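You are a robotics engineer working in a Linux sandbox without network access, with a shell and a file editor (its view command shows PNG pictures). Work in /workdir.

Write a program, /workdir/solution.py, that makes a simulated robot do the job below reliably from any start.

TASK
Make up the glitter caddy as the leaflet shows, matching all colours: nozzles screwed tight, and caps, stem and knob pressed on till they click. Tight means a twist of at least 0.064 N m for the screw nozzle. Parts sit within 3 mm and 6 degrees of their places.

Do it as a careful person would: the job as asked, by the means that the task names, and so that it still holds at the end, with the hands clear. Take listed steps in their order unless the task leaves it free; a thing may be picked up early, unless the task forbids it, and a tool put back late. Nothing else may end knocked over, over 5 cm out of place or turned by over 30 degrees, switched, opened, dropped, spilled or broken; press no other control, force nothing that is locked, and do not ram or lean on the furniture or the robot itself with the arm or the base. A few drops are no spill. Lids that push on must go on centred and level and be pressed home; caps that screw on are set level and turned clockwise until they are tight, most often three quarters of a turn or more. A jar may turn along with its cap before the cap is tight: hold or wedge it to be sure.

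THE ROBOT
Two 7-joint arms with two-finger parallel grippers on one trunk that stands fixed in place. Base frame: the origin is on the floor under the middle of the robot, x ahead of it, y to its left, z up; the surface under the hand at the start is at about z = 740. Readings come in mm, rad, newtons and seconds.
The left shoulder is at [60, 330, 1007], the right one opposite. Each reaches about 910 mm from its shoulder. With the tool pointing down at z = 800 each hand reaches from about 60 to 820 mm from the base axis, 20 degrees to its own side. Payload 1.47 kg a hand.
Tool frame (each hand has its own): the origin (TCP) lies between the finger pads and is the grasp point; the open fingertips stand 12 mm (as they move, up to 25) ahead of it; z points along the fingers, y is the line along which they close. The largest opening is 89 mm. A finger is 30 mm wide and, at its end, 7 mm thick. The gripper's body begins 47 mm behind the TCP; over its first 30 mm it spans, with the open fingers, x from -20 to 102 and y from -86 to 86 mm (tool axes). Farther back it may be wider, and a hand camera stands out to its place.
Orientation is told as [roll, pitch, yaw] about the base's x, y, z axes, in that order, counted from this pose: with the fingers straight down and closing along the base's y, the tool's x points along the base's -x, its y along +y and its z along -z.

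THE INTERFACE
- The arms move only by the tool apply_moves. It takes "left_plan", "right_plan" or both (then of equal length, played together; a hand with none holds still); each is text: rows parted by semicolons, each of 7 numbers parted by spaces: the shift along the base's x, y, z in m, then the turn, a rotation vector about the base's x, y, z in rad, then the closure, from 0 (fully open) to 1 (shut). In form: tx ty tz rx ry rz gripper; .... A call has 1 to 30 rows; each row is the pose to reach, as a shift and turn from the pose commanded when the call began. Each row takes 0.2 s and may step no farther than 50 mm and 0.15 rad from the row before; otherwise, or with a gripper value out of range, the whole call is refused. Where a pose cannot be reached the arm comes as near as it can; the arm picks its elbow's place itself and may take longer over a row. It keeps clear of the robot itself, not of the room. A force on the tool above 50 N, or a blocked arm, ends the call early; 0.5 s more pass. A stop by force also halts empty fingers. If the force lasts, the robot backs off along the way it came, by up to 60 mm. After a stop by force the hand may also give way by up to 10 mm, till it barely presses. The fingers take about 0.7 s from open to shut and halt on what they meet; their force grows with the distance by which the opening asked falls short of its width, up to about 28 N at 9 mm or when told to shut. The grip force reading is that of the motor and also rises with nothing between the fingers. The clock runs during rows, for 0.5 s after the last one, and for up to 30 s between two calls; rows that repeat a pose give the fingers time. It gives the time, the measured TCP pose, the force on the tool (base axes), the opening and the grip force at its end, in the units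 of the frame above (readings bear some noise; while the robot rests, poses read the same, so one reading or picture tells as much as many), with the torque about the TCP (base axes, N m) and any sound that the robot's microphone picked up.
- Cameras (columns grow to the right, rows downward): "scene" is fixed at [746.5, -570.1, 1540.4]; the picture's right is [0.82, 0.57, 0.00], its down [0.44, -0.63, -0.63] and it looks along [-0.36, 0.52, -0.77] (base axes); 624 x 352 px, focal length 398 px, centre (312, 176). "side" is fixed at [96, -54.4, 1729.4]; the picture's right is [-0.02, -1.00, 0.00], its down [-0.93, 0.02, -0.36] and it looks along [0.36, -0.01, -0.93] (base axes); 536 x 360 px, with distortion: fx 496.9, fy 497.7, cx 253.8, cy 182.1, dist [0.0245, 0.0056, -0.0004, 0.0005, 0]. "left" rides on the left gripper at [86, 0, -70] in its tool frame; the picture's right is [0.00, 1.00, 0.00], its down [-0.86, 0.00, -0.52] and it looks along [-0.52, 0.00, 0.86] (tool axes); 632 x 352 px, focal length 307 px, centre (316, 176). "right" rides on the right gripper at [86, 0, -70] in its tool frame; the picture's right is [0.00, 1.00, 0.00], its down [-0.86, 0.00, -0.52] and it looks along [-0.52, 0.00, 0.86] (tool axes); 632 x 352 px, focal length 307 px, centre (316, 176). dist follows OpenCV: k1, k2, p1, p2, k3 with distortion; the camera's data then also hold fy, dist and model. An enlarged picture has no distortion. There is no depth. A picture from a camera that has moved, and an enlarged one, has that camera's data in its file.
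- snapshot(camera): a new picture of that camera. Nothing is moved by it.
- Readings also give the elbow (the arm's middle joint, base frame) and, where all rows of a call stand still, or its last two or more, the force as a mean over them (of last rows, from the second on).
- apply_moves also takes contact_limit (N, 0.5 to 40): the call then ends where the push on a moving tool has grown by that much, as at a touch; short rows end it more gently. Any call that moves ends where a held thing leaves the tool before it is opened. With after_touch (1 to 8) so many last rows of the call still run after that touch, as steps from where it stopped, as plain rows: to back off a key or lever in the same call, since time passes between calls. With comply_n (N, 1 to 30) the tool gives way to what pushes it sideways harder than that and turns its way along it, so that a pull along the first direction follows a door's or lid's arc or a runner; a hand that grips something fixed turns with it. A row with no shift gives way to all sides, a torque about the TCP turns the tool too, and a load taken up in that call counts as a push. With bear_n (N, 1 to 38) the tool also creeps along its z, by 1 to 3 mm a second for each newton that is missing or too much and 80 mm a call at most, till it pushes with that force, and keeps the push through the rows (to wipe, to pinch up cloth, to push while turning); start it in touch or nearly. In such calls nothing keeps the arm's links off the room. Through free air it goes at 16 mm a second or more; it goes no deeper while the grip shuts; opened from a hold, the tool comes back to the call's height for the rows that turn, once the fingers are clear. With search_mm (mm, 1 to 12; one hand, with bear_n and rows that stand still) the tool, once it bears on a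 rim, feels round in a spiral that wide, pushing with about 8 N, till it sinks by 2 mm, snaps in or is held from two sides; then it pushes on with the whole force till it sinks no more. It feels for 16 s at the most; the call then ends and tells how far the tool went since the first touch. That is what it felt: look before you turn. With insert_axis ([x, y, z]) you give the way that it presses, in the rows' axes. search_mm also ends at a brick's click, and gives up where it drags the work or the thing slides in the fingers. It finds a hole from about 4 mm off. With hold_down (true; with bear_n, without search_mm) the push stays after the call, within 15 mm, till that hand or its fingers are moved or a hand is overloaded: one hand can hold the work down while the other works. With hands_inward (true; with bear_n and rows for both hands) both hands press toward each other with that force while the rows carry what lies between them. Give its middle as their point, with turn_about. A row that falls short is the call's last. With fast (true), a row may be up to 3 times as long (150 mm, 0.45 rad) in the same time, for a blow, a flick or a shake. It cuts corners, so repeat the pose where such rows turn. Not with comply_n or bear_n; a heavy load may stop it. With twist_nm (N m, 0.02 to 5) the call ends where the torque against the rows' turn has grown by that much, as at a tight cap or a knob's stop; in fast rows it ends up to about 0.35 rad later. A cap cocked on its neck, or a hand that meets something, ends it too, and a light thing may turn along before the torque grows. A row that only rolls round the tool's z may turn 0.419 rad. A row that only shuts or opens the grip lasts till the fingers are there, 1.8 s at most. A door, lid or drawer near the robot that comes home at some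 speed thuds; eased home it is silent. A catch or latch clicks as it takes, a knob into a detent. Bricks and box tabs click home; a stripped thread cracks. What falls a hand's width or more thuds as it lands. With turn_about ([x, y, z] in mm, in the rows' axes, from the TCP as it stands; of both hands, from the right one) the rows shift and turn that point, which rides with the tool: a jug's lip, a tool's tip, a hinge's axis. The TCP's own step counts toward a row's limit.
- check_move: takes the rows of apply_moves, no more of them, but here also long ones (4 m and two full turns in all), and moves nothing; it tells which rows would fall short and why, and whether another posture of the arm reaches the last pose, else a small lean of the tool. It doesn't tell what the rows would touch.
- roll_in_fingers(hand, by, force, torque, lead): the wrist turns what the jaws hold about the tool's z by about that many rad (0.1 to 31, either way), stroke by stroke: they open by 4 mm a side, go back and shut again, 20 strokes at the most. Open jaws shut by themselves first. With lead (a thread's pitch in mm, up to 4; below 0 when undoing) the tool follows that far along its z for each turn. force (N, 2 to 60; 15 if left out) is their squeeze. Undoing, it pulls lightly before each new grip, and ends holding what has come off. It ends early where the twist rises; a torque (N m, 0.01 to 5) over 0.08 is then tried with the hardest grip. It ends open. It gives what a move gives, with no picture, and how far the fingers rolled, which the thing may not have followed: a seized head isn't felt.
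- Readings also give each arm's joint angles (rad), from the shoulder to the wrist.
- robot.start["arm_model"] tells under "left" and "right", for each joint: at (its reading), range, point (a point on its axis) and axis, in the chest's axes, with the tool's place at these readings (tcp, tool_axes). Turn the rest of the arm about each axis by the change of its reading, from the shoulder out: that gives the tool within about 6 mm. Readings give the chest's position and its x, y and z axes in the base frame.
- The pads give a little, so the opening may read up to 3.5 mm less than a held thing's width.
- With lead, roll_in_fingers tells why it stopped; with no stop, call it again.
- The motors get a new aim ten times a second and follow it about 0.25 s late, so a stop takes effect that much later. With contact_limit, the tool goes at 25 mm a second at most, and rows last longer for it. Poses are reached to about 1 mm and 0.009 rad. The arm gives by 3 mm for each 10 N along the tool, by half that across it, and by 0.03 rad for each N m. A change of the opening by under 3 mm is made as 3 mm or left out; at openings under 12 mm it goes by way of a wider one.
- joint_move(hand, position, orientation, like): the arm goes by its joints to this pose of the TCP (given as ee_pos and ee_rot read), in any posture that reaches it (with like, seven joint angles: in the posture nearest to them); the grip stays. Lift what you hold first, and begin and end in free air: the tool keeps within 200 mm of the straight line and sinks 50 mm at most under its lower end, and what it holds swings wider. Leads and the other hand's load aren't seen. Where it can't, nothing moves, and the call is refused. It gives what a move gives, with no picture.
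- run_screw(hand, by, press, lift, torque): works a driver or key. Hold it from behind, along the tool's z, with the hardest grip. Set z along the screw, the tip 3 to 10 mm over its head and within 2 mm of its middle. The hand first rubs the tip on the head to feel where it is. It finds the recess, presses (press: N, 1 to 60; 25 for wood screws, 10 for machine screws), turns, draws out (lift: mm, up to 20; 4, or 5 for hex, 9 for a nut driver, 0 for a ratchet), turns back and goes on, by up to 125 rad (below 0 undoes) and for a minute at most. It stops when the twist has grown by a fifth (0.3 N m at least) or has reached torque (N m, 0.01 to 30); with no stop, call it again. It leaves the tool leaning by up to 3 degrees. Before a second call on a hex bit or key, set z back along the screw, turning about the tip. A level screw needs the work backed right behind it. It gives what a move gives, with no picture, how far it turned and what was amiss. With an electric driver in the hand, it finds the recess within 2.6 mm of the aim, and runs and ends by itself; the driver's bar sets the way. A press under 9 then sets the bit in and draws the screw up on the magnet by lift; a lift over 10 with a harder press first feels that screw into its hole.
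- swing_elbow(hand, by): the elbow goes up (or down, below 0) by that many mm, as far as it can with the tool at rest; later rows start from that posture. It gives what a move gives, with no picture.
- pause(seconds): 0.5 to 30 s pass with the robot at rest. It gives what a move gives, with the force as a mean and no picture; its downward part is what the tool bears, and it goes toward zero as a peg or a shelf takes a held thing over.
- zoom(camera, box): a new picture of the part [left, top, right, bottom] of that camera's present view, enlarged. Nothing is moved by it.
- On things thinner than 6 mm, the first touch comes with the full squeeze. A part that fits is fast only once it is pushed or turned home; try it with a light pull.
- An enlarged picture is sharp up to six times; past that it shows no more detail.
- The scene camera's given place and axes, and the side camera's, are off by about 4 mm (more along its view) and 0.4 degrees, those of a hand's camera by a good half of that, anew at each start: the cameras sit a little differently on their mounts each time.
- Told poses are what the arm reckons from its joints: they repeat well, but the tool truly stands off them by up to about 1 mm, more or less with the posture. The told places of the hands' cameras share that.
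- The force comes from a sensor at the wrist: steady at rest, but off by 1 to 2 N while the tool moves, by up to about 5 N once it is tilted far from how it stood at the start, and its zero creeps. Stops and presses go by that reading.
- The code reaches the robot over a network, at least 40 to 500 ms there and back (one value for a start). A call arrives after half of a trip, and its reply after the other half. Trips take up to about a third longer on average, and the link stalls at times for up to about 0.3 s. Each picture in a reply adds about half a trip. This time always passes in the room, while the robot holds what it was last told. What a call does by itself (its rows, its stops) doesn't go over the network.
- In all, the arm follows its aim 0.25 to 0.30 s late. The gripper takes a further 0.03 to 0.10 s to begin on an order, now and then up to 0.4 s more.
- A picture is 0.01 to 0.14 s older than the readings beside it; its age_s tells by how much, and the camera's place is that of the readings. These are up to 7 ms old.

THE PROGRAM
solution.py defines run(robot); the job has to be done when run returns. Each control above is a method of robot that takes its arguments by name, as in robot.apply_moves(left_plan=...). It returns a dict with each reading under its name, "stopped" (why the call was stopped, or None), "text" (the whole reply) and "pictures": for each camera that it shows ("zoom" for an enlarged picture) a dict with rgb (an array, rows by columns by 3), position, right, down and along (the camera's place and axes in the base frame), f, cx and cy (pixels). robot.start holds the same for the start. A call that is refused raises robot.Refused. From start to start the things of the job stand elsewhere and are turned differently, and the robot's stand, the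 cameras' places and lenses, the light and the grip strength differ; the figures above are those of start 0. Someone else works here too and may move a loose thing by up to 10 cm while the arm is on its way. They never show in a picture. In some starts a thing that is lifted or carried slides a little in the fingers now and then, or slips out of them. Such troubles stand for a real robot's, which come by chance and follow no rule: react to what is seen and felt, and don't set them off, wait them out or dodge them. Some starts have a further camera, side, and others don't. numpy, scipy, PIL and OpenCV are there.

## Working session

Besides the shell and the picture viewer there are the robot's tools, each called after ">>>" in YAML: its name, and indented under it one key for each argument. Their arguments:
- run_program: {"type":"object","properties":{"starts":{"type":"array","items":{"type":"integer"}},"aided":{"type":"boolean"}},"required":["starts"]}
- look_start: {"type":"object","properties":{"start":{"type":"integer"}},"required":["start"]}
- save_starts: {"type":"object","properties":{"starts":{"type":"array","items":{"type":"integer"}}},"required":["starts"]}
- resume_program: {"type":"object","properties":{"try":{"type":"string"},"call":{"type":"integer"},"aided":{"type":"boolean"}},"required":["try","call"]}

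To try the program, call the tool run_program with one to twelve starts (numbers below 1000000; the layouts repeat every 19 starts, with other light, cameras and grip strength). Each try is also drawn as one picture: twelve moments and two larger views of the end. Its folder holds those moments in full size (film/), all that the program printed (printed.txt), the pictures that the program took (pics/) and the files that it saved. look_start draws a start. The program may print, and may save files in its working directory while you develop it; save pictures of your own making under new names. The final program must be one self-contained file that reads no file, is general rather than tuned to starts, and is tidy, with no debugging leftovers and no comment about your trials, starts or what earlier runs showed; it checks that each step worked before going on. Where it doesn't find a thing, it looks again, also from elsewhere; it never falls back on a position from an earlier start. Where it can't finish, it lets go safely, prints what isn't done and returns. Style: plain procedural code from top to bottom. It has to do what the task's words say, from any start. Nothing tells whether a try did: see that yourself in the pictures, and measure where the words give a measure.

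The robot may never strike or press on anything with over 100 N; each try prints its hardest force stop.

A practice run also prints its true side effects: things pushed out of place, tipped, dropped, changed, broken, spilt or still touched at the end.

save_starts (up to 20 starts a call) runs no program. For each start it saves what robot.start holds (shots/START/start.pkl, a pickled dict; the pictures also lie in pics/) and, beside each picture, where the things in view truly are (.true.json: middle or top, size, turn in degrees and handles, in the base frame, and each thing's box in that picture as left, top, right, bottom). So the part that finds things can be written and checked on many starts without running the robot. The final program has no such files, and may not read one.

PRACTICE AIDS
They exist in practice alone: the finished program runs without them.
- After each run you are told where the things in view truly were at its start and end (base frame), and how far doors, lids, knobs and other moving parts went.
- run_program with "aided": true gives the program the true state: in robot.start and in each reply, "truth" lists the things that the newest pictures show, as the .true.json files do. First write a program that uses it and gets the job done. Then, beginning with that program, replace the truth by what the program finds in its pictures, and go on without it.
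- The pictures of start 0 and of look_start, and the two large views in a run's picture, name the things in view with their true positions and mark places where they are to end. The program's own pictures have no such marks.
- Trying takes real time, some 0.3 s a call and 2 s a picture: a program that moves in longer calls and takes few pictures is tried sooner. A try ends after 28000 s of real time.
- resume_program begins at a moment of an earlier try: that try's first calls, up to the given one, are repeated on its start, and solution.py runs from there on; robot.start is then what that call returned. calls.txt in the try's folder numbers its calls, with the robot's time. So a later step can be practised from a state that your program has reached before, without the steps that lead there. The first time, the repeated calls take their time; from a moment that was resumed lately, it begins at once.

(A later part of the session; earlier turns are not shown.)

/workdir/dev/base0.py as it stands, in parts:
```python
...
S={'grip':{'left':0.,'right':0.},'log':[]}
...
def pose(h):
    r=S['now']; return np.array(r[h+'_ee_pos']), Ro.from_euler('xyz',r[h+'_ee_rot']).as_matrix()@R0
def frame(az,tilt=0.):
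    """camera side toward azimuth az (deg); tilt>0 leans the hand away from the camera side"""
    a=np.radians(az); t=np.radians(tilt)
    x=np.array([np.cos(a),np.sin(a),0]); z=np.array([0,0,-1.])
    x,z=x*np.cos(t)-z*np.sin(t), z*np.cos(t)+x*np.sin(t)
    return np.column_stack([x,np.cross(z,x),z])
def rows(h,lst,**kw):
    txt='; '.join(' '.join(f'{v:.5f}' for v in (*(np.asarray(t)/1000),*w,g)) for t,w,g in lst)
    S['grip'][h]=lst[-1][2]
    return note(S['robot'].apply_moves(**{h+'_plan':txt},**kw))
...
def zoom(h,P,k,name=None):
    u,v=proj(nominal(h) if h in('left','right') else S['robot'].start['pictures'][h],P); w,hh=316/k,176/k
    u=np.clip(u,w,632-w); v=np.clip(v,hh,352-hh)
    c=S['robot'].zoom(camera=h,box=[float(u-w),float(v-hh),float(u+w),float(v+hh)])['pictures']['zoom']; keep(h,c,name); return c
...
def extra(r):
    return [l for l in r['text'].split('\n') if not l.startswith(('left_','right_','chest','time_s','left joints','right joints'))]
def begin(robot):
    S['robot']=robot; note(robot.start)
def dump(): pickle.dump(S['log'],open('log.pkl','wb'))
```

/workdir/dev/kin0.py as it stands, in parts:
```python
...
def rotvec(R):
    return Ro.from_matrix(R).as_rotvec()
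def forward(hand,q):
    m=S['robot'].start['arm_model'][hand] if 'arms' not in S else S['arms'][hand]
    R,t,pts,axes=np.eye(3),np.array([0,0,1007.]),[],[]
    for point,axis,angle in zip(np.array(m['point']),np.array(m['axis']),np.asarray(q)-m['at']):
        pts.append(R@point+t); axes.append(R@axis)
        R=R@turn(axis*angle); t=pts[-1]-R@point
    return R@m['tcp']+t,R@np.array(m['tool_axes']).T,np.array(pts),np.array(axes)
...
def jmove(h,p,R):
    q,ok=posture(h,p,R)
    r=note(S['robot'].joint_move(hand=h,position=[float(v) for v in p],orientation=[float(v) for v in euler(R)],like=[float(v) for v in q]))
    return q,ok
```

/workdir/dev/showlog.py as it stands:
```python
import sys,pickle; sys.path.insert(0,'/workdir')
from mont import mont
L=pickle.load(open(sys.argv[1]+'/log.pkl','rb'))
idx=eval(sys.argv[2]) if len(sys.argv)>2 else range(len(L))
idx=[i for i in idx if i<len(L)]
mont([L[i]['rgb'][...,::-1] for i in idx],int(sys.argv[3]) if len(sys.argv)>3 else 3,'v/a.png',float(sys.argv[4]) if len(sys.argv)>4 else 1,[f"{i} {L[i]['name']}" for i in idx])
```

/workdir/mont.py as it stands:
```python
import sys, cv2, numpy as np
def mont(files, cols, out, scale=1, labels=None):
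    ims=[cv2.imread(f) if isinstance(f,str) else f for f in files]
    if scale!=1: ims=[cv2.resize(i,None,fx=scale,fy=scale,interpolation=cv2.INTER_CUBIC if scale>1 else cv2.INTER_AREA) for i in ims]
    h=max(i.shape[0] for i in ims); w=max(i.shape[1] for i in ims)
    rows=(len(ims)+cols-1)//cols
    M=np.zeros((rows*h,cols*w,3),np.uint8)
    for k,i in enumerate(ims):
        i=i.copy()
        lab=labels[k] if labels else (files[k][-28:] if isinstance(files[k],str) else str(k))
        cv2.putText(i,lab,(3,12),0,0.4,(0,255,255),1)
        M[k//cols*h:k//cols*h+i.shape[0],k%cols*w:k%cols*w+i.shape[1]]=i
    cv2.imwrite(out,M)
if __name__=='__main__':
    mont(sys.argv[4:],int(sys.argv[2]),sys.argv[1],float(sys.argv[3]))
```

>>> run_program:
  starts: [1,11,12,17]

```text
start 1: the program ran to its end; ended at 24 s after 22 calls; force stops 0; side effects: none; picture: runs/005_start1/film.png
truly, at the start (base frame, mm): cup caddy middle [436.0, 123.0, 762.0], turned 20.0 degrees; glitter bottle middle [588.0, 53.0, 761.0], turned 68.0 degrees; glitter bottle middle [588.0, 296.0, 761.0], turned 114.0 degrees; glitter bottle middle [305.0, -113.0, 777.0], turned 16.0 degrees; glitter bottle middle [589.0, 234.0, 761.0], turned -97.0 degrees; glitter bottle middle [449.0, 424.0, 777.0], turned 141.0 degrees; glitter bottle middle [436.0, -62.0, 777.0], turned -107.0 degrees; screw nozzle middle [279.0, 439.0, 756.0], turned -13.0 degrees; nozzle cap middle [453.0, -207.0, 747.0], turned 34.0 degrees; screw nozzle middle [356.0, -129.0, 756.0], turned 49.0 degrees; nozzle cap middle [268.0, 395.0, 753.0], turned 62.0 degrees; screw nozzle middle [257.0, 257.0, 756.0], turned 30.0 degrees; nozzle cap middle [314.0, 133.0, 753.0], turned 45.0 degrees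; screw nozzle middle [532.0, -237.0, 750.0], turned 108.0 degrees; nozzle cap middle [412.0, 339.0, 753.0], turned 45.0 degrees; screw nozzle middle [251.0, -98.0, 756.0], turned 96.0 degrees
truly, at the end (base frame, mm): cup caddy middle [436.0, 123.0, 762.0], turned 20.0 degrees; glitter bottle middle [588.0, 53.0, 761.0], turned 68.0 degrees; glitter bottle middle [588.0, 296.0, 761.0], turned 114.0 degrees; glitter bottle middle [305.0, -113.0, 777.0], turned 16.0 degrees; glitter bottle middle [589.0, 234.0, 761.0], turned -97.0 degrees; glitter bottle middle [449.0, 424.0, 777.0], turned 141.0 degrees; glitter bottle middle [436.0, -62.0, 777.0], turned -107.0 degrees; screw nozzle middle [279.0, 439.0, 756.0], turned -13.0 degrees; nozzle cap middle [453.0, -207.0, 747.0], turned 34.0 degrees; screw nozzle middle [356.0, -129.0, 756.0], turned 49.0 degrees; nozzle cap middle [268.0, 395.0, 753.0], turned 62.0 degrees; screw nozzle middle [257.0, 257.0, 756.0], turned 30.0 degrees; nozzle cap middle [314.0, 133.0, 753.0], turned 45.0 degrees; screw nozzle middle [532.0, -237.0, 750.0], turned 108.0 degrees; nozzle cap middle [412.0, 339.0, 753.0], turned 45.0 degrees; screw nozzle middle [251.0, -98.0, 756.0], turned 96.0 degrees
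1798414150.6223507
True [-0.061 -1.504 -0.015  2.808  0.019  1.296 -0.066] [-0.068 -1.513 -0.014  2.813  0.026  1.295 -0.075] 3.6 8.1
True [-0.025 -0.704 -0.006  2.556  0.018  0.748 -0.041] [-0.035 -0.703  0.003  2.555  0.024  0.75  -0.04 ] 5.4 12.7
True [-0.019 -0.061 -0.001  2.022  0.017  0.638 -0.031] [-0.033 -0.061  0.014  2.023  0.014  0.637 -0.024] 7.8 19.9
True [ 0.555  0.215 -0.015  1.659 -0.366  0.825  0.73 ] [ 0.543  0.213  0.002  1.66  -0.372  0.827  0.74 ] 9.6 24.4
True [ 0.724 -0.264  0.043  2.175 -0.47   0.878  1.006] [ 0.693 -0.272  0.068  2.183 -0.456  0.869  0.995] 11.0 28.8
True [ 1.13  -0.609  0.08   2.407 -0.498  1.177  1.356] [ 1.072 -0.609  0.124  2.407 -0.469  1.164  1.337] 13.2 35.4
True [ 0.471 -1.404  0.067  2.781 -0.191  1.285  0.507] [ 0.965 -0.565 -0.314  2.201 -0.161  1.408 -1.969] 17.3 46.1
True [ 0.177 -0.673  0.04   2.532 -0.125  0.754  0.283] [ 0.162 -0.674  0.052  2.534 -0.115  0.752  0.274] 20.7 53.8
True [ 0.132 -0.045  0.008  2.001 -0.119  0.65   0.215] [ 0.126 -0.045  0.012  2.004 -0.117  0.646  0.211] 22.5 58.2
63.39437556266785 0.487149246

start 11: the program ran to its end; ended at 31 s after 22 calls; force stops 0; side effects: none; picture: runs/005_start11/film.png
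truly, at the start (base frame, mm): cup caddy middle [590.0, 190.0, 762.0], turned -90.0 degrees; glitter bottle middle [615.0, 365.0, 777.0], turned -175.0 degrees; glitter bottle middle [661.0, 301.0, 777.0], turned -159.0 degrees; glitter bottle middle [517.0, -66.0, 777.0], turned -85.0 degrees; glitter bottle middle [704.0, 199.0, 777.0], turned 85.0 degrees; glitter bottle middle [650.0, 449.0, 777.0], turned -107.0 degrees; glitter bottle middle [453.0, -80.0, 777.0], turned -177.0 degrees; screw nozzle middle [556.0, 509.0, 756.0], turned -42.0 degrees; nozzle cap middle [656.0, -160.0, 747.0], turned -165.0 degrees; screw nozzle middle [588.0, -61.0, 756.0], turned -124.0 degrees; nozzle cap middle [434.0, 327.0, 753.0], turned -123.0 degrees; screw nozzle middle [457.0, 121.0, 756.0], turned 1.0 degrees; nozzle cap middle [584.0, 42.0, 753.0], turned 120.0 degrees; screw nozzle middle [455.0, 1.0, 756.0], turned -24.0 degrees; nozzle cap middle [536.0, 377.0, 753.0], turned 63.0 degrees; screw nozzle middle [528.0, 61.0, 756.0], turned -177.0 degrees
truly, at the end (base frame, mm): cup caddy middle [590.0, 190.0, 762.0], turned -90.0 degrees; glitter bottle middle [615.0, 365.0, 777.0], turned -175.0 degrees; glitter bottle middle [661.0, 301.0, 777.0], turned -159.0 degrees; glitter bottle middle [517.0, -66.0, 777.0], turned -85.0 degrees; glitter bottle middle [704.0, 199.0, 777.0], turned 85.0 degrees; glitter bottle middle [650.0, 449.0, 777.0], turned -107.0 degrees; glitter bottle middle [453.0, -80.0, 777.0], turned -177.0 degrees; screw nozzle middle [556.0, 509.0, 756.0], turned -42.0 degrees; nozzle cap middle [656.0, -160.0, 747.0], turned -165.0 degrees; screw nozzle middle [588.0, -61.0, 756.0], turned -124.0 degrees; nozzle cap middle [434.0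, 327.0, 753.0], turned -123.0 degrees; screw nozzle middle [457.0, 121.0, 756.0], turned 1.0 degrees; nozzle cap middle [584.0, 42.0, 753.0], turned 120.0 degrees; screw nozzle middle [455.0, 1.0, 756.0], turned -24.0 degrees; nozzle cap middle [536.0, 377.0, 753.0], turned 63.0 degrees; screw nozzle middle [528.0, 61.0, 756.0], turned -177.0 degrees
1798414149.9186354
True [-0.061 -1.504 -0.015  2.808  0.02   1.296 -0.066] [-0.059 -1.506 -0.012  2.808  0.017  1.297 -0.063] 3.5 7.7
True [-0.025 -0.705 -0.006  2.556  0.018  0.748 -0.041] [-0.04  -0.703  0.007  2.553  0.031  0.75  -0.051] 5.9 13.6
True [-0.019 -0.061 -0.001  2.023  0.017  0.637 -0.031] [-0.04  -0.058  0.019  2.019  0.019  0.639 -0.033] 8.9 21.6
True [ 0.556  0.215 -0.015  1.659 -0.366  0.825  0.731] [ 0.531  0.216  0.016  1.655 -0.382  0.834  0.744] 11.4 27.9
True [ 0.724 -0.264  0.043  2.175 -0.47   0.878  1.007] [ 0.7   -0.265  0.068  2.176 -0.466  0.874  1.007] 13.6 34.3
True [ 1.13  -0.608  0.08   2.407 -0.498  1.177  1.357] [ 1.077 -0.614  0.12   2.412 -0.468  1.162  1.332] 15.8 40.6
True [ 0.47  -1.405  0.067  2.781 -0.191  1.286  0.507] [ 0.757 -0.346 -0.25   2.178 -0.066  1.225 -2.149] 21.0 54.3
True [ 0.177 -0.673  0.039  2.532 -0.125  0.754  0.283] [ 0.602 -0.351 -0.126  2.196 -0.028  1.196 -2.021] 23.9 60.6
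True [ 0.132 -0.045  0.008  2.002 -0.119  0.65   0.215] [ 0.202 -0.045 -0.061  2.002 -0.126  0.651  0.216] 28.6 71.5
77.59531474113464 0.49450262

start 12: the program ran to its end; ended at 28 s after 22 calls; force stops 0; side effects: none; picture: runs/005_start12/film.png
truly, at the start (base frame, mm): cup caddy middle [440.0, -10.0, 762.0], turned -90.0 degrees; glitter bottle middle [591.0, -207.0, 754.0], turned 88.0 degrees; glitter bottle middle [541.0, -134.0, 777.0], turned -32.0 degrees; glitter bottle middle [458.0, -306.0, 777.0], turned 85.0 degrees; glitter bottle middle [603.0, 191.0, 753.0], turned -93.0 degrees; glitter bottle middle [606.0, 264.0, 753.0], turned 86.0 degrees; glitter bottle middle [375.0, -274.0, 777.0], turned -121.0 degrees; screw nozzle middle [261.0, 261.0, 756.0], turned -9.0 degrees; nozzle cap middle [316.0, -273.0, 753.0], turned -57.0 degrees; screw nozzle middle [366.0, -357.0, 750.0], turned 95.0 degrees; nozzle cap middle [313.0, -65.0, 753.0], turned 21.0 degrees; screw nozzle middle [297.0, 215.0, 756.0], turned 57.0 degrees; nozzle cap middle [224.0, -25.0, 747.0], turned -38.0 degrees; screw nozzle middle [331.0, -380.0, 750.0], turned 110.0 degrees; nozzle cap middle [220.0, 121.0, 747.0], turned -132.0 degrees; screw nozzle middle [383.0, -120.0, 756.0], turned -82.0 degrees
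truly, at the end (base frame, mm): cup caddy middle [440.0, -10.0, 762.0], turned -90.0 degrees; glitter bottle middle [591.0, -207.0, 754.0], turned 88.0 degrees; glitter bottle middle [541.0, -134.0, 777.0], turned -32.0 degrees; glitter bottle middle [458.0, -306.0, 777.0], turned 85.0 degrees; glitter bottle middle [603.0, 191.0, 753.0], turned -93.0 degrees; glitter bottle middle [606.0, 264.0, 753.0], turned 86.0 degrees; glitter bottle middle [375.0, -274.0, 777.0], turned -121.0 degrees; screw nozzle middle [261.0, 261.0, 756.0], turned -9.0 degrees; nozzle cap middle [316.0, -273.0, 753.0], turned -57.0 degrees; screw nozzle middle [366.0, -357.0, 750.0], turned 95.0 degrees; nozzle cap middle [313.0, -65.0, 753.0], turned 21.0 degrees; screw nozzle middle [297.0, 215.0, 756.0], turned 57.0 degrees; nozzle cap middle [224.0, -25.0, 747.0], turned -38.0 degrees; screw nozzle middle [331.0, -380.0, 750.0], turned 110.0 degrees; nozzle cap middle [220.0, 121.0, 747.0], turned -132.0 degrees; screw nozzle middle [383.0, -120.0, 756.0], turned -82.0 degrees
1798414150.4929047
True [-0.061 -1.505 -0.015  2.808  0.019  1.297 -0.066] [-0.059 -1.506 -0.014  2.81   0.017  1.295 -0.065] 3.6 7.9
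True [-0.025 -0.705 -0.006  2.556  0.018  0.748 -0.041] [-0.04  -0.703  0.007  2.555  0.031  0.747 -0.051] 5.7 12.8
True [-0.019 -0.061 -0.001  2.023  0.017  0.638 -0.031] [-0.04  -0.061  0.019  2.025  0.019  0.635 -0.035] 8.5 20.2
True [ 0.555  0.215 -0.015  1.659 -0.366  0.825  0.731] [ 0.536  0.213  0.005  1.66  -0.372  0.827  0.735] 11.2 26.5
True [ 0.724 -0.264  0.043  2.175 -0.47   0.879  1.007] [ 0.688 -0.264  0.075  2.176 -0.461  0.871  0.998] 13.5 33.4
True [ 1.131 -0.609  0.08   2.407 -0.498  1.177  1.357] [ 1.073 -0.616  0.122  2.416 -0.471  1.157  1.337] 15.0 37.6
True [ 0.47  -1.405  0.067  2.781 -0.191  1.286  0.507] [ 0.449 -1.407  0.077  2.784 -0.173  1.281  0.487] 22.0 53.1
True [ 0.177 -0.673  0.039  2.533 -0.125  0.754  0.282] [ 0.171 -0.674  0.044  2.534 -0.117  0.752  0.274] 23.8 58.2
True [ 0.132 -0.045  0.008  2.002 -0.118  0.649  0.214] [ 0.138 -0.045  0.003  2.002 -0.119  0.648  0.211] 25.9 64.2
69.62264585494995 0.481331101

start 17: the program ran to its end; ended at 27 s after 22 calls; force stops 0; side effects: none; picture: runs/005_start17/film.png
truly, at the start (base frame, mm): cup caddy middle [619.0, 79.0, 762.0], turned -12.0 degrees; glitter bottle middle [595.0, 268.0, 777.0], turned 71.0 degrees; glitter bottle middle [597.0, 212.0, 777.0], turned 74.0 degrees; glitter bottle middle [691.0, -125.0, 777.0], turned -52.0 degrees; glitter bottle middle [650.0, 302.0, 777.0], turned 12.0 degrees; glitter bottle middle [755.0, 362.0, 753.0], turned 92.0 degrees; glitter bottle middle [583.0, -258.0, 772.0], turned 155.0 degrees; screw nozzle middle [533.0, 395.0, 756.0], turned -74.0 degrees; nozzle cap middle [615.0, -213.0, 753.0], turned -54.0 degrees; screw nozzle middle [522.0, -255.0, 750.0], turned -167.0 degrees; nozzle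 cap middle [522.0, 352.0, 753.0], turned 52.0 degrees; screw nozzle middle [407.0, 395.0, 756.0], turned 63.0 degrees; nozzle cap middle [422.0, 213.0, 753.0], turned -82.0 degrees; screw nozzle middle [716.0, -261.0, 750.0], turned 150.0 degrees; nozzle cap middle [446.0, 365.0, 753.0], turned -28.0 degrees; screw nozzle middle [350.0, -77.0, 750.0], turned 21.0 degrees
truly, at the end (base frame, mm): cup caddy middle [619.0, 79.0, 762.0], turned -12.0 degrees; glitter bottle middle [595.0, 268.0, 777.0], turned 71.0 degrees; glitter bottle middle [597.0, 212.0, 777.0], turned 74.0 degrees; glitter bottle middle [691.0, -125.0, 777.0], turned -52.0 degrees; glitter bottle middle [650.0, 302.0, 777.0], turned 12.0 degrees; glitter bottle middle [755.0, 362.0, 753.0], turned 92.0 degrees; glitter bottle middle [583.0, -258.0, 772.0], turned 155.0 degrees; screw nozzle middle [533.0, 395.0, 756.0], turned -74.0 degrees; nozzle cap middle [615.0, -213.0, 753.0], turned -54.0 degrees; screw nozzle middle [522.0, -255.0, 750.0], turned -167.0 degrees; nozzle cap middle [522.0, 352.0, 753.0], turned 52.0 degrees; screw nozzle middle [407.0, 395.0, 756.0], turned 63.0 degrees; nozzle cap middle [422.0, 213.0, 753.0], turned -82.0 degrees; screw nozzle middle [716.0, -261.0, 750.0], turned 150.0 degrees; nozzle cap middle [446.0, 365.0, 753.0], turned -28.0 degrees; screw nozzle middle [350.0, -77.0, 750.0], turned 21.0 degrees
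1798414150.3781936
True [-0.061 -1.505 -0.015  2.808  0.02   1.297 -0.066] [-0.065 -1.508 -0.012  2.81   0.023  1.295 -0.063] 3.8 8.0
True [-0.025 -0.705 -0.006  2.556  0.018  0.748 -0.041] [-0.044 -0.703  0.009  2.555  0.037  0.749 -0.052] 5.7 12.8
True [-0.019 -0.062 -0.001  2.023  0.017  0.637 -0.031] [-0.045 -0.061  0.024  2.023  0.021  0.639 -0.031] 7.7 19.2
True [ 0.556  0.214 -0.015  1.66  -0.366  0.825  0.731] [ 0.522  0.215  0.021  1.658 -0.372  0.831  0.735] 10.4 26.1
True [ 0.725 -0.265  0.043  2.176 -0.47   0.879  1.007] [ 0.686 -0.262  0.073  2.175 -0.454  0.873  0.997] 12.8 32.8
True [ 1.131 -0.609  0.08   2.408 -0.498  1.177  1.357] [ 1.079 -0.613  0.119  2.41  -0.471  1.162  1.332] 14.4 37.6
True [ 0.471 -1.405  0.067  2.781 -0.191  1.286  0.507] [ 1.168 -0.726 -0.571  2.218 -0.293  1.415 -1.604] 19.1 48.3
True [ 0.177 -0.673  0.039  2.533 -0.125  0.754  0.283] [ 0.183 -0.672  0.031  2.532 -0.126  0.752  0.279] 22.2 55.7
True [ 0.132 -0.045  0.008  2.002 -0.119  0.649  0.215] [ 0.148 -0.044 -0.01   2.    -0.113  0.649  0.206] 24.4 61.2
66.88654232025146 0.479115333
```

```bash
cd /workdir; for d in runs/00[5-8]*; do echo $d; head -1 $d/printed.txt; tail -2 $d/printed.txt; done
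```

```text
runs/005_start1
1798414150.6223507
True [ 0.132 -0.045  0.008  2.001 -0.119  0.65   0.215] [ 0.126 -0.045  0.012  2.004 -0.117  0.646  0.211] 22.5 58.2
63.39437556266785 0.487149246
runs/005_start11
1798414149.9186354
True [ 0.132 -0.045  0.008  2.002 -0.119  0.65   0.215] [ 0.202 -0.045 -0.061  2.002 -0.126  0.651  0.216] 28.6 71.5
77.59531474113464 0.49450262
runs/005_start12
1798414150.4929047
True [ 0.132 -0.045  0.008  2.002 -0.118  0.649  0.214] [ 0.138 -0.045  0.003  2.002 -0.119  0.648  0.211] 25.9 64.2
69.62264585494995 0.481331101
runs/005_start17
1798414150.3781936
True [ 0.132 -0.045  0.008  2.002 -0.119  0.649  0.215] [ 0.148 -0.044 -0.01   2.    -0.113  0.649  0.206] 24.4 61.2
66.88654232025146 0.479115333
```

```bash
cd /workdir; cat runs/005_start11/calls.txt | tail -9; python3 dev/showlog.py runs/005_start11 "range(11)" 3
```

```text
14 18.9 s joint_move
15 21.0 s joint_move
16 21.3 s zoom
17 23.9 s joint_move
18 24.4 s zoom
19 24.9 s snapshot
20 28.6 s joint_move
21 29.0 s zoom
22 31.3 s joint_move
```

View /workdir/v/a.png

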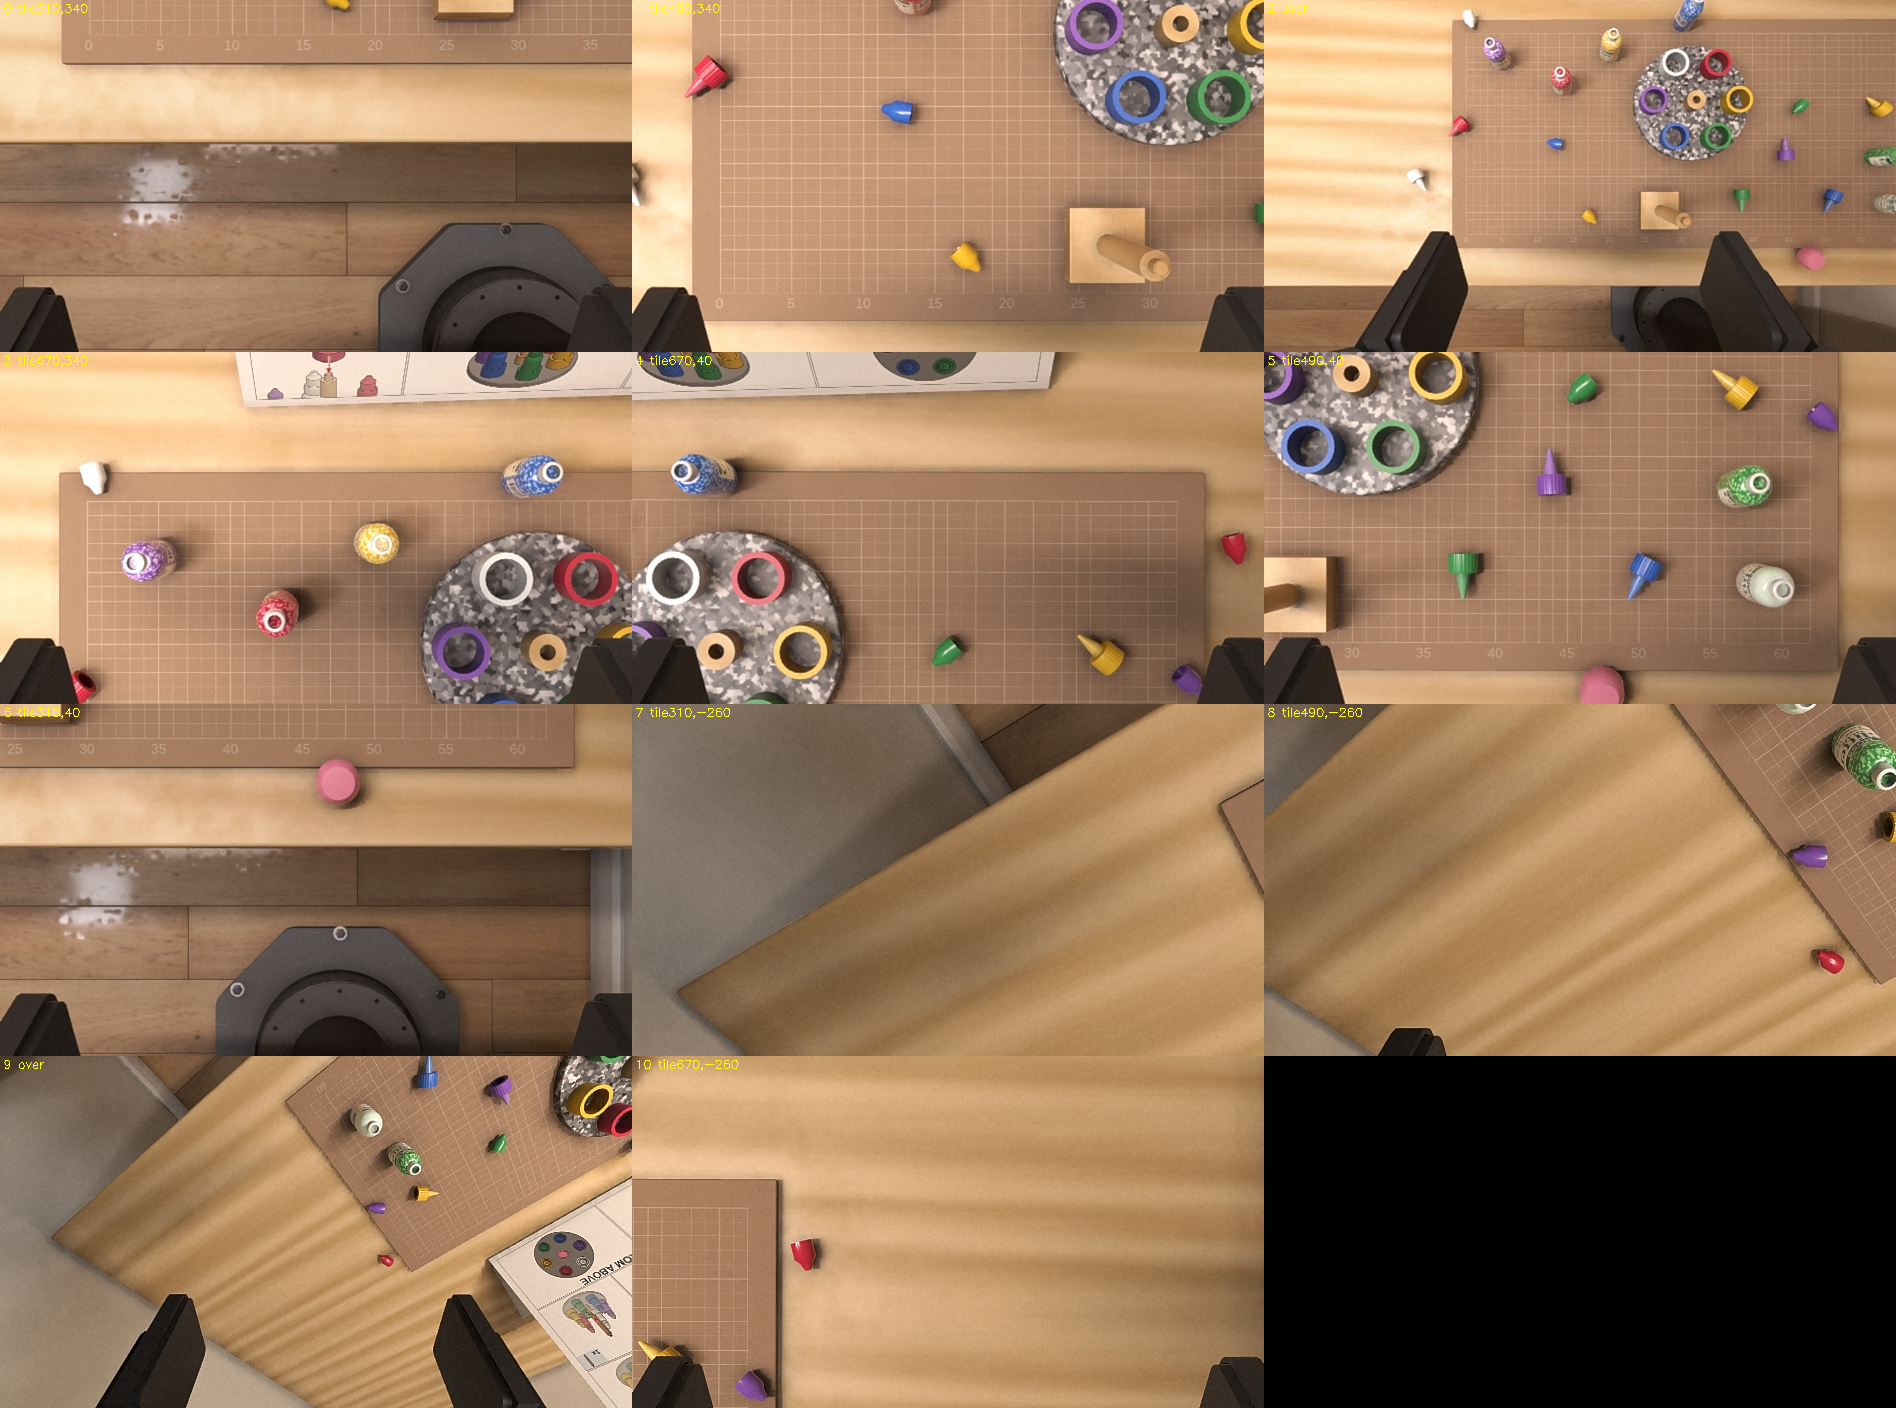

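View /workdir/runs/005_start11/film.png

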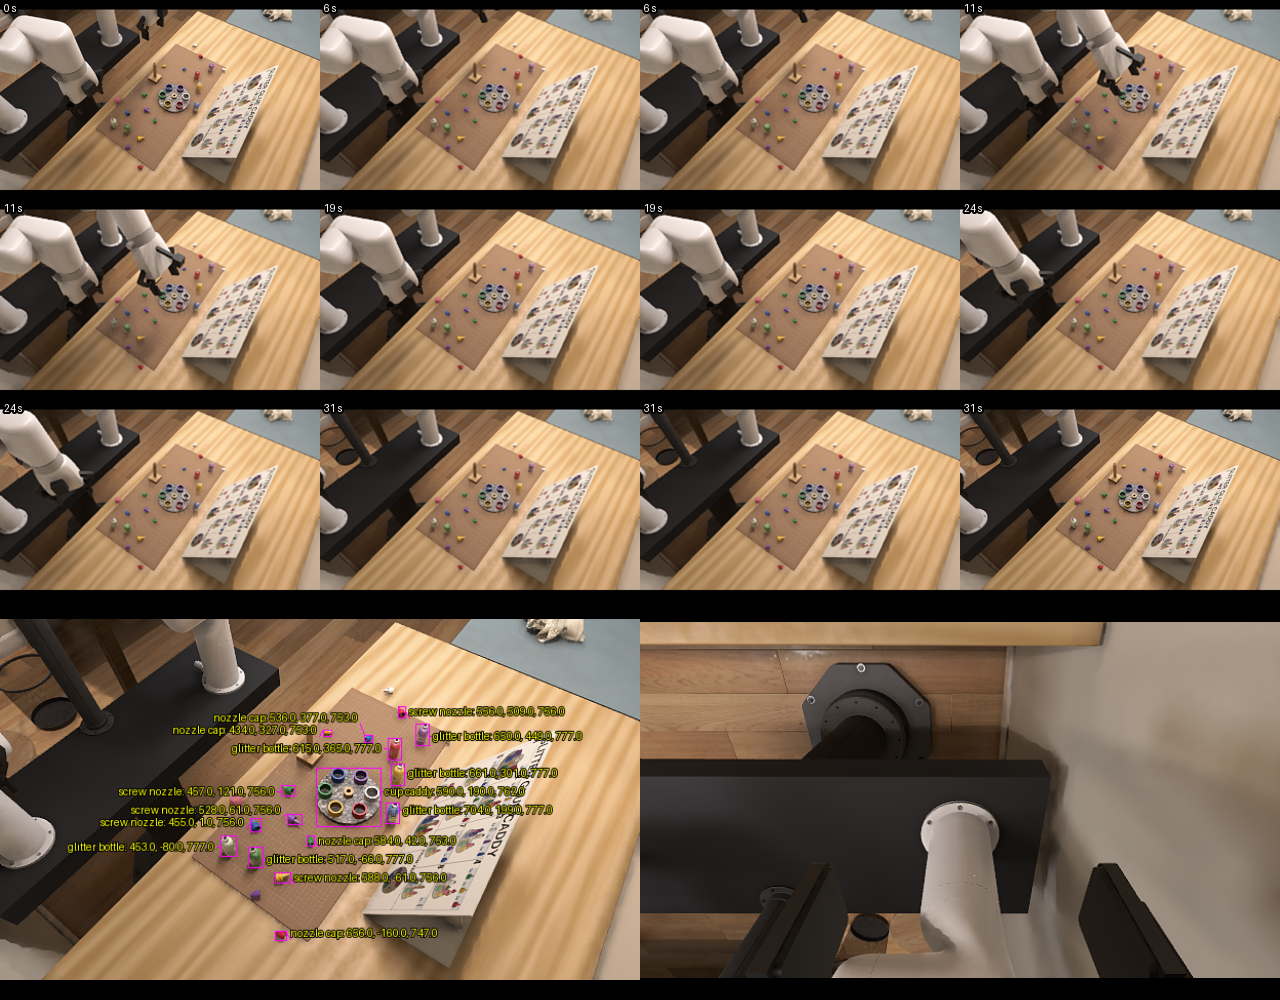

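```bash
cd /workdir; cat > /tmp/t.py <<'E'
exec(open('dev/base0.py').read()); exec(open('dev/kin0.py').read())
def back(c,u,v,z):
    d=c['along']+c['right']*(u-c['cx'])/c['f']+c['down']*(v-c['cy'])/c['f']; return c['position']+d*(z-c['position'][2])/d[2]
L=pickle.load(open('runs/005_start11/log.pkl','rb'))
print('table corner',back(L[7],679-632,993-704,740),back(L[9],52,1237-1056,740))
for s,q in ((11,[0.757,-0.346,-0.25,2.178,-0.066,1.225,-2.149]),(11,[0.602,-0.351,-0.126,2.196,-0.028,1.196,-2.021]),(1,[0.965,-0.565,-0.314,2.201,-0.161,1.408,-1.969]),(17,[1.168,-0.726,-0.571,2.218,-0.293,1.415,-1.604]),(12,[0.449,-1.407,0.077,2.784,-0.173,1.281,0.487])):
    d=pickle.load(open(f'shots/{s}/start.pkl','rb')); S['arms']=d['arm_model']
    print(s,'start elbow',d['right_elbow'],'at stop',forward('right',q)[2][2:4].round().tolist())
for s in range(19):
    d=pickle.load(open(f'shots/{s}/start.pkl','rb')); print(s,d['right_elbow'],d['left_elbow'],end=' | ')
E
python3 /tmp/t.py
```

```text
table corner [ 339.768 -491.707  740.   ] [ 338.615 -491.133  740.   ]
11 start elbow [74.8, -337.9, 1304.0] at stop [[-12.0, -398.0, 1283.0], [32.0, -375.0, 1300.0]]
11 start elbow [74.8, -337.9, 1304.0] at stop [[-23.0, -387.0, 1282.0], [21.0, -365.0, 1300.0]]
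1 start elbow [41.8, -404.1, 1295.2] at stop [[-29.0, -459.0, 1255.0], [8.0, -433.0, 1281.0]]
17 start elbow [87.9, -431.1, 1286.0] at stop [[-16.0, -509.0, 1226.0], [23.0, -490.0, 1255.0]]
12 start elbow [40.0, -449.0, 1279.0] at stop [[-200.0, -455.0, 1055.0], [-194.0, -448.0, 1106.0]]
0 [46.0, -505.0, 1247.1] [76.9, 350.9, 1302.9] | 1 [41.8, -404.1, 1295.2] [80.9, 406.1, 1294.0] | 2 [137.0, -209.9, 1268.0] [50.0, 388.0, 1299.0] | 3 [46.0, -393.9, 1296.9] [31.1, 408.0, 1292.9] | 4 [73.1, -274.9, 1299.0] [70.0, 316.1, 1304.1] | 5 [29.0, -211.9, 1279.0] [68.1, 318.0, 1304.0] | 6 [83.0, -447.0, 1280.1] [21.8, 378.1, 1298.0] | 7 [76.2, -337.0, 1304.0] [73.9, 449.2, 1279.0] | 8 [55.9, -493.1, 1255.9] [64.0, 325.9, 1305.2] | 9 [124.0, -458.0, 1268.0] [80.0, 452.0, 1277.9] | 10 [32.1, -414.1, 1291.1] [57.1, 348.1, 1303.9] | 11 [74.8, -337.9, 1304.0] [123.9, 511.8, 1234.0] | 12 [40.0, -449.0, 1279.0] [132.9, 300.1, 1293.9] | 13 [48.0, -415.0, 1292.0] [80.1, 390.1, 1297.9] | 14 [58.0, -243.9, 1291.9] [107.0, 281.9, 1297.0] | 15 [66.0, -432.9, 1286.0] [58.0, 347.1, 1303.9] | 16 [76.2, -348.1, 1304.1] [119.0, 211.1, 1273.0] | 17 [87.9, -431.1, 1286.0] [28.2, 373.1, 1300.0] | 18 [68.9, -470.1, 1270.2] [77.0, 329.0, 1304.0] | 
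```

```bash
cd /workdir; cat > dev/x0.py <<'E'
def go(h,p,R=None,g=None,step=40,turn_=0.14,hold=0,**kw):
    p0,Rn=S.get('cmd') or pose(h); R=Rn if R is None else R; g=S['grip'][h] if g is None else g
    d=np.asarray(p,float)-p0; w=rotvec(R@Rn.T)
    n=int(max(1,np.ceil(np.linalg.norm(d)/step),np.ceil(np.linalg.norm(w)/turn_)))
    r=rows(h,[(d*min(k,n)/n,w*min(k,n)/n,g) for k in range(1,n+1+hold)],**kw)
    S['cmd']=None if r['stopped'] or 'bear_n' in kw else (np.asarray(p,float),R)
    return r
def jgo(h,p,R):
    jmove(h,p,R); S['cmd']=(np.asarray(p,float),R)
def cl(w): return 1-(w+.3)/89
def here(h): return S.get('cmd') or pose(h)
def up(h,dz,**kw):
    p,R=here(h); return go(h,p+[0,0,dz],R,**kw)
def camtool(c):
    M=np.column_stack([c['right'],c['down'],c['along']]); N=np.array([[0,-.8558,-.5173],[1,0,0],[0,-.5173,.8558]])
    R=Ro.from_matrix(M@N.T).as_matrix(); return c['position']-R@[85.7,-.05,-70.38],R
def chk(h,c):
    p,R=camtool(c); q,Q=here(h); print('   cam-cmd',p-q,rotvec(R@Q.T),' read-cmd',pose(h)[0]-q)
def sh(h,tag=''):
    r=S['now']; print(tag,r['time_s'],r[h+'_ee_pos'],'F',r[h+'_contact_force'],'T',r[h+'_ft_torque'],'w',r[h+'_width'],r[h+'_finger_force'],'q7',r[h+'_joint angles'][6],[x[:260] for x in extra(r)],flush=True)
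UP=np.array([0,0,1.])
E
cat > dev/e4.py <<'E'
def run(robot):
    begin(robot); h='left'
    B=np.array([594,112,746.]); cup=np.array([491.4+55.1*.866,-15.7-55.1*.5,758.])
    R=frame(90); jgo(h,B+[0,0,160],R); sh(h)
    go(h,B+[0,0,52],R,g=cl(45)); go(h,B+[0,0,52],R,g=1); sh(h,'grip')
    go(h,B+[0,0,52],R,g=cl(40)); R=frame(0); 
    go(h,B+[0,0,100],frame(90)); go(h,B+[0,0,100],frame(170)); R=frame(170); go(h,B+[0,0,52],R); go(h,B+[0,0,52],R,g=1); sh(h,'grip2')
    up(h,70); R=frame(100); go(h,cup+[0,0,52+45],R); go(h,cup+[0,0,52+26],R,hold=2); sh(h,'over')
    chk(h,zoom(h,cup+[0,0,40],2,'bottle over cup'))
    go(h,cup+[0,0,52-4],R,step=2,contact_limit=4); sh(h,'down')
    chk(h,zoom(h,cup+[0,0,40],2,'bottle in cup'))
    go(h,here(h)[0],g=cl(40)); up(h,45,hold=2); chk(h,zoom(h,cup+[0,0,50],3,'bottle left'))
    up(h,40)
    base=np.array([450.0,222.1,755.7]); a=np.array([-.491,-.871,0]); th=50; az=60.6
    R=frame(az,th); A=base+9*a+[0,0,-8.75]; p=A-R@[-15,0,24]
    jgo(h,p+[0,0,120],R); sh(h,'hover'); print(S['now']['left_joint angles'])
    go(h,p+[0,0,12],R,g=cl(34),hold=2); chk(h,zoom(h,base+12*a,3.5,'pre'))
    go(h,p+[0,0,-4],R,step=1.5,contact_limit=2); sh(h,'touch'); print(p)
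    go(h,p,R,hold=1); go(h,p,R,g=1); sh(h,'grip'); chk(h,zoom(h,base+12*a,3.5,'gripped'))
    go(h,p+[0,0,110],R,hold=2); chk(h,zoom(h,base+12*a+[0,0,110],3.5,'lifted'))
    inb=R.T@(base-p); R=frame(100,th-90); top=cup+[0,0,63]
    go(h,top+[0,0,60]-R@inb,R); sh(h,'over'); print(S['now']['left_joint angles'])
    go(h,top+[0,0,5]-R@inb,R,hold=2); chk(h,zoom(h,top+[0,0,10],3,'over neck'))
    go(h,top+[0,0,-12]-R@inb,R,step=1,contact_limit=3); sh(h,'down'); print('base at',pose(h)[0]+R@inb-top)
    chk(h,zoom(h,top+[0,0,10],3,'on neck'))
    go(h,here(h)[0],g=cl(30),hold=2); sh(h,'open'); zoom(h,top+[0,0,10],3,'released')
    up(h,45)
    dump()
E
cat dev/base0.py dev/kin0.py dev/x0.py dev/e4.py > solution.py
```

```text
(no output)
```

>>> run_program:
  starts: [0]
  aided: true

```text
start 0: the program ran to its end; ended at 49 s after 35 calls; force stops 0; side effects: none; picture: runs/006_start0/film.png
truly, at the start (base frame, mm): cup caddy middle [491.0, -16.0, 762.0], turned -90.0 degrees; glitter bottle middle [594.0, 112.0, 777.0], turned -176.0 degrees; glitter bottle middle [639.0, -142.0, 761.0], turned -38.0 degrees; glitter bottle middle [586.0, -334.0, 777.0], turned -15.0 degrees; glitter bottle middle [596.0, 231.0, 777.0], turned -152.0 degrees; glitter bottle middle [548.0, 245.0, 777.0], turned 23.0 degrees; glitter bottle middle [391.0, -214.0, 777.0], turned 105.0 degrees; screw nozzle middle [442.0, 208.0, 756.0], turned 49.0 degrees; nozzle cap middle [466.0, -259.0, 753.0], turned 42.0 degrees; screw nozzle middle [542.0, -295.0, 756.0], turned 11.0 degrees; nozzle cap middle [481.0, 288.0, 753.0], turned -3.0 degrees; screw nozzle middle [267.0, -128.0, 755.0], turned -151.0 degrees; nozzle cap middle [416.0, -127.0, 753.0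], turned 14.0 degrees; screw nozzle middle [396.0, -402.0, 750.0], turned 120.0 degrees; nozzle cap middle [444.0, -167.0, 753.0], turned -99.0 degrees; screw nozzle middle [357.0, -34.0, 756.0], turned 5.0 degrees
truly, at the end (base frame, mm): cup caddy middle [491.0, -16.0, 762.0], turned -90.0 degrees; glitter bottle middle [539.0, -45.0, 790.0], turned 118.0 degrees; glitter bottle middle [639.0, -142.0, 761.0], turned -38.0 degrees; glitter bottle middle [586.0, -334.0, 777.0], turned -15.0 degrees; glitter bottle middle [596.0, 231.0, 777.0], turned -152.0 degrees; glitter bottle middle [548.0, 245.0, 777.0], turned 23.0 degrees; glitter bottle middle [391.0, -214.0, 777.0], turned 105.0 degrees; screw nozzle middle [539.0, -45.0, 836.0], turned 99.0 degrees; nozzle cap middle [466.0, -259.0, 753.0], turned 42.0 degrees; screw nozzle middle [542.0, -295.0, 756.0], turned 11.0 degrees; nozzle cap middle [481.0, 288.0, 753.0], turned -3.0 degrees; screw nozzle middle [267.0, -128.0, 755.0], turned -151.0 degrees; nozzle cap middle [416.0, -127.0, 753.0], turned 14.0 degrees; screw nozzle middle [396.0, -402.0, 750.0], turned 120.0 degrees; nozzle cap middle [444.0, -167.0, 753.0], turned -99.0 degrees; screw nozzle middle [357.0, -34.0, 756.0], turned 5.0 degrees
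 5.9 [594.1, 111.4, 905.9] F [-0.1, -0.1, 0.0] T [0.02, -0.01, -0.01] w 88.9 0.0 q7 1.953 []
grip 8.4 [594.0, 112.1, 798.3] F [0.1, 0.0, 0.1] T [0.0, 0.0, 0.01] w 25.4 28.0 q7 1.943 []
grip2 15.2 [594.0, 111.8, 798.1] F [-0.2, 0.2, 0.3] T [0.0, -0.02, -0.01] w 25.4 28.1 q7 3.025 []
over 20.1 [538.8, -43.2, 836.2] F [-0.1, 0.0, -0.4] T [0.0, -0.02, 0.0] w 25.4 28.1 q7 2.211 []
   cam-cmd [-0.446  0.299  0.14 ] [-0.001  0.002 -0.001]  read-cmd [-0.317  0.05   0.2  ]
down 24.0 [539.4, -43.2, 809.8] F [0.0, 0.3, 0.3] T [-0.04, -0.03, 0.0] w 25.4 28.2 q7 2.201 ["stopped in row 15 (left hand): the force on the tool changed by as much as was asked; the commanded pose now lies on the row's line, as far along as the tool got"]
   cam-cmd [ 0.103 -0.35   0.045] [ 0.002 -0.001 -0.001]  read-cmd [0. 0. 0.]
   cam-cmd [-0.38   0.232  0.069] [ 0.002 -0.001 -0.001]  read-cmd [-0.2  0.3  0.6]
hover 30.0 [441.1, 206.7, 894.0] F [-0.2, 0.0, 0.6] T [-0.06, 0.0, -0.03] w 40.2 0.0 q7 2.361 []
[0.784, 0.028, -0.058, 2.384, -0.934, 1.185, 2.361]
   cam-cmd [-0.158  0.001 -0.46 ] [ 0.002 -0.005 -0.002]  read-cmd [-0.289 -0.144 -0.368]
touch 34.6 [441.6, 206.2, 773.3] F [-0.3, -0.1, 1.1] T [-0.1, 0.02, -0.02] w 33.9 0.0 q7 2.649 ["stopped in row 11 (left hand): the force on the tool changed by as much as was asked; the commanded pose now lies on the row's line, as far along as the tool got"]
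[441.289 206.644 773.868]
grip 36.9 [440.9, 207.3, 774.6] F [-0.2, 0.0, 0.8] T [-0.08, 0.02, -0.01] w 19.1 27.7 q7 2.637 []
   cam-cmd [-0.249  0.517  0.349] [-0.004  0.002 -0.002]  read-cmd [-0.389  0.656  0.732]
   cam-cmd [-0.067  0.65   0.145] [ 0.     0.003 -0.002]  read-cmd [-0.189  0.556  0.232]
over 42.1 [536.0, -25.3, 899.0] F [-0.8, -0.1, -0.4] T [-0.02, -0.1, 0.08] w 19.1 28.1 q7 1.456 []
[0.354, 0.288, 0.192, 2.049, 1.007, 0.552, 1.456]
   cam-cmd [-0.506  0.719 -0.027] [ 0.    -0.002 -0.002]  read-cmd [-0.56   0.759  0.158]
down 46.4 [535.6, -24.3, 836.8] F [-0.9, -0.2, 0.2] T [0.0, -0.11, 0.08] w 19.1 27.5 q7 1.274 ["stopped in row 10 (left hand): the force on the tool changed by as much as was asked; the commanded pose now lies on the row's line, as far along as the tool got"]
base at [-0.36   1.059 -1.942]
   cam-cmd [ 0.054 -0.14   0.09 ] [ 0.002 -0.    -0.002]  read-cmd [0. 0. 0.]
open 48.0 [535.6, -24.3, 836.7] F [-0.8, -0.2, -0.2] T [0.0, -0.1, 0.08] w 30.0 0.0 q7 1.274 []
```

```bash
cd /workdir; python3 dev/showlog.py runs/006_start0 "range(9)" 3; tail -3 runs/006_start0/calls.txt
```

```text
33 48.0 s apply_moves
34 48.1 s zoom
35 49.2 s apply_moves
```

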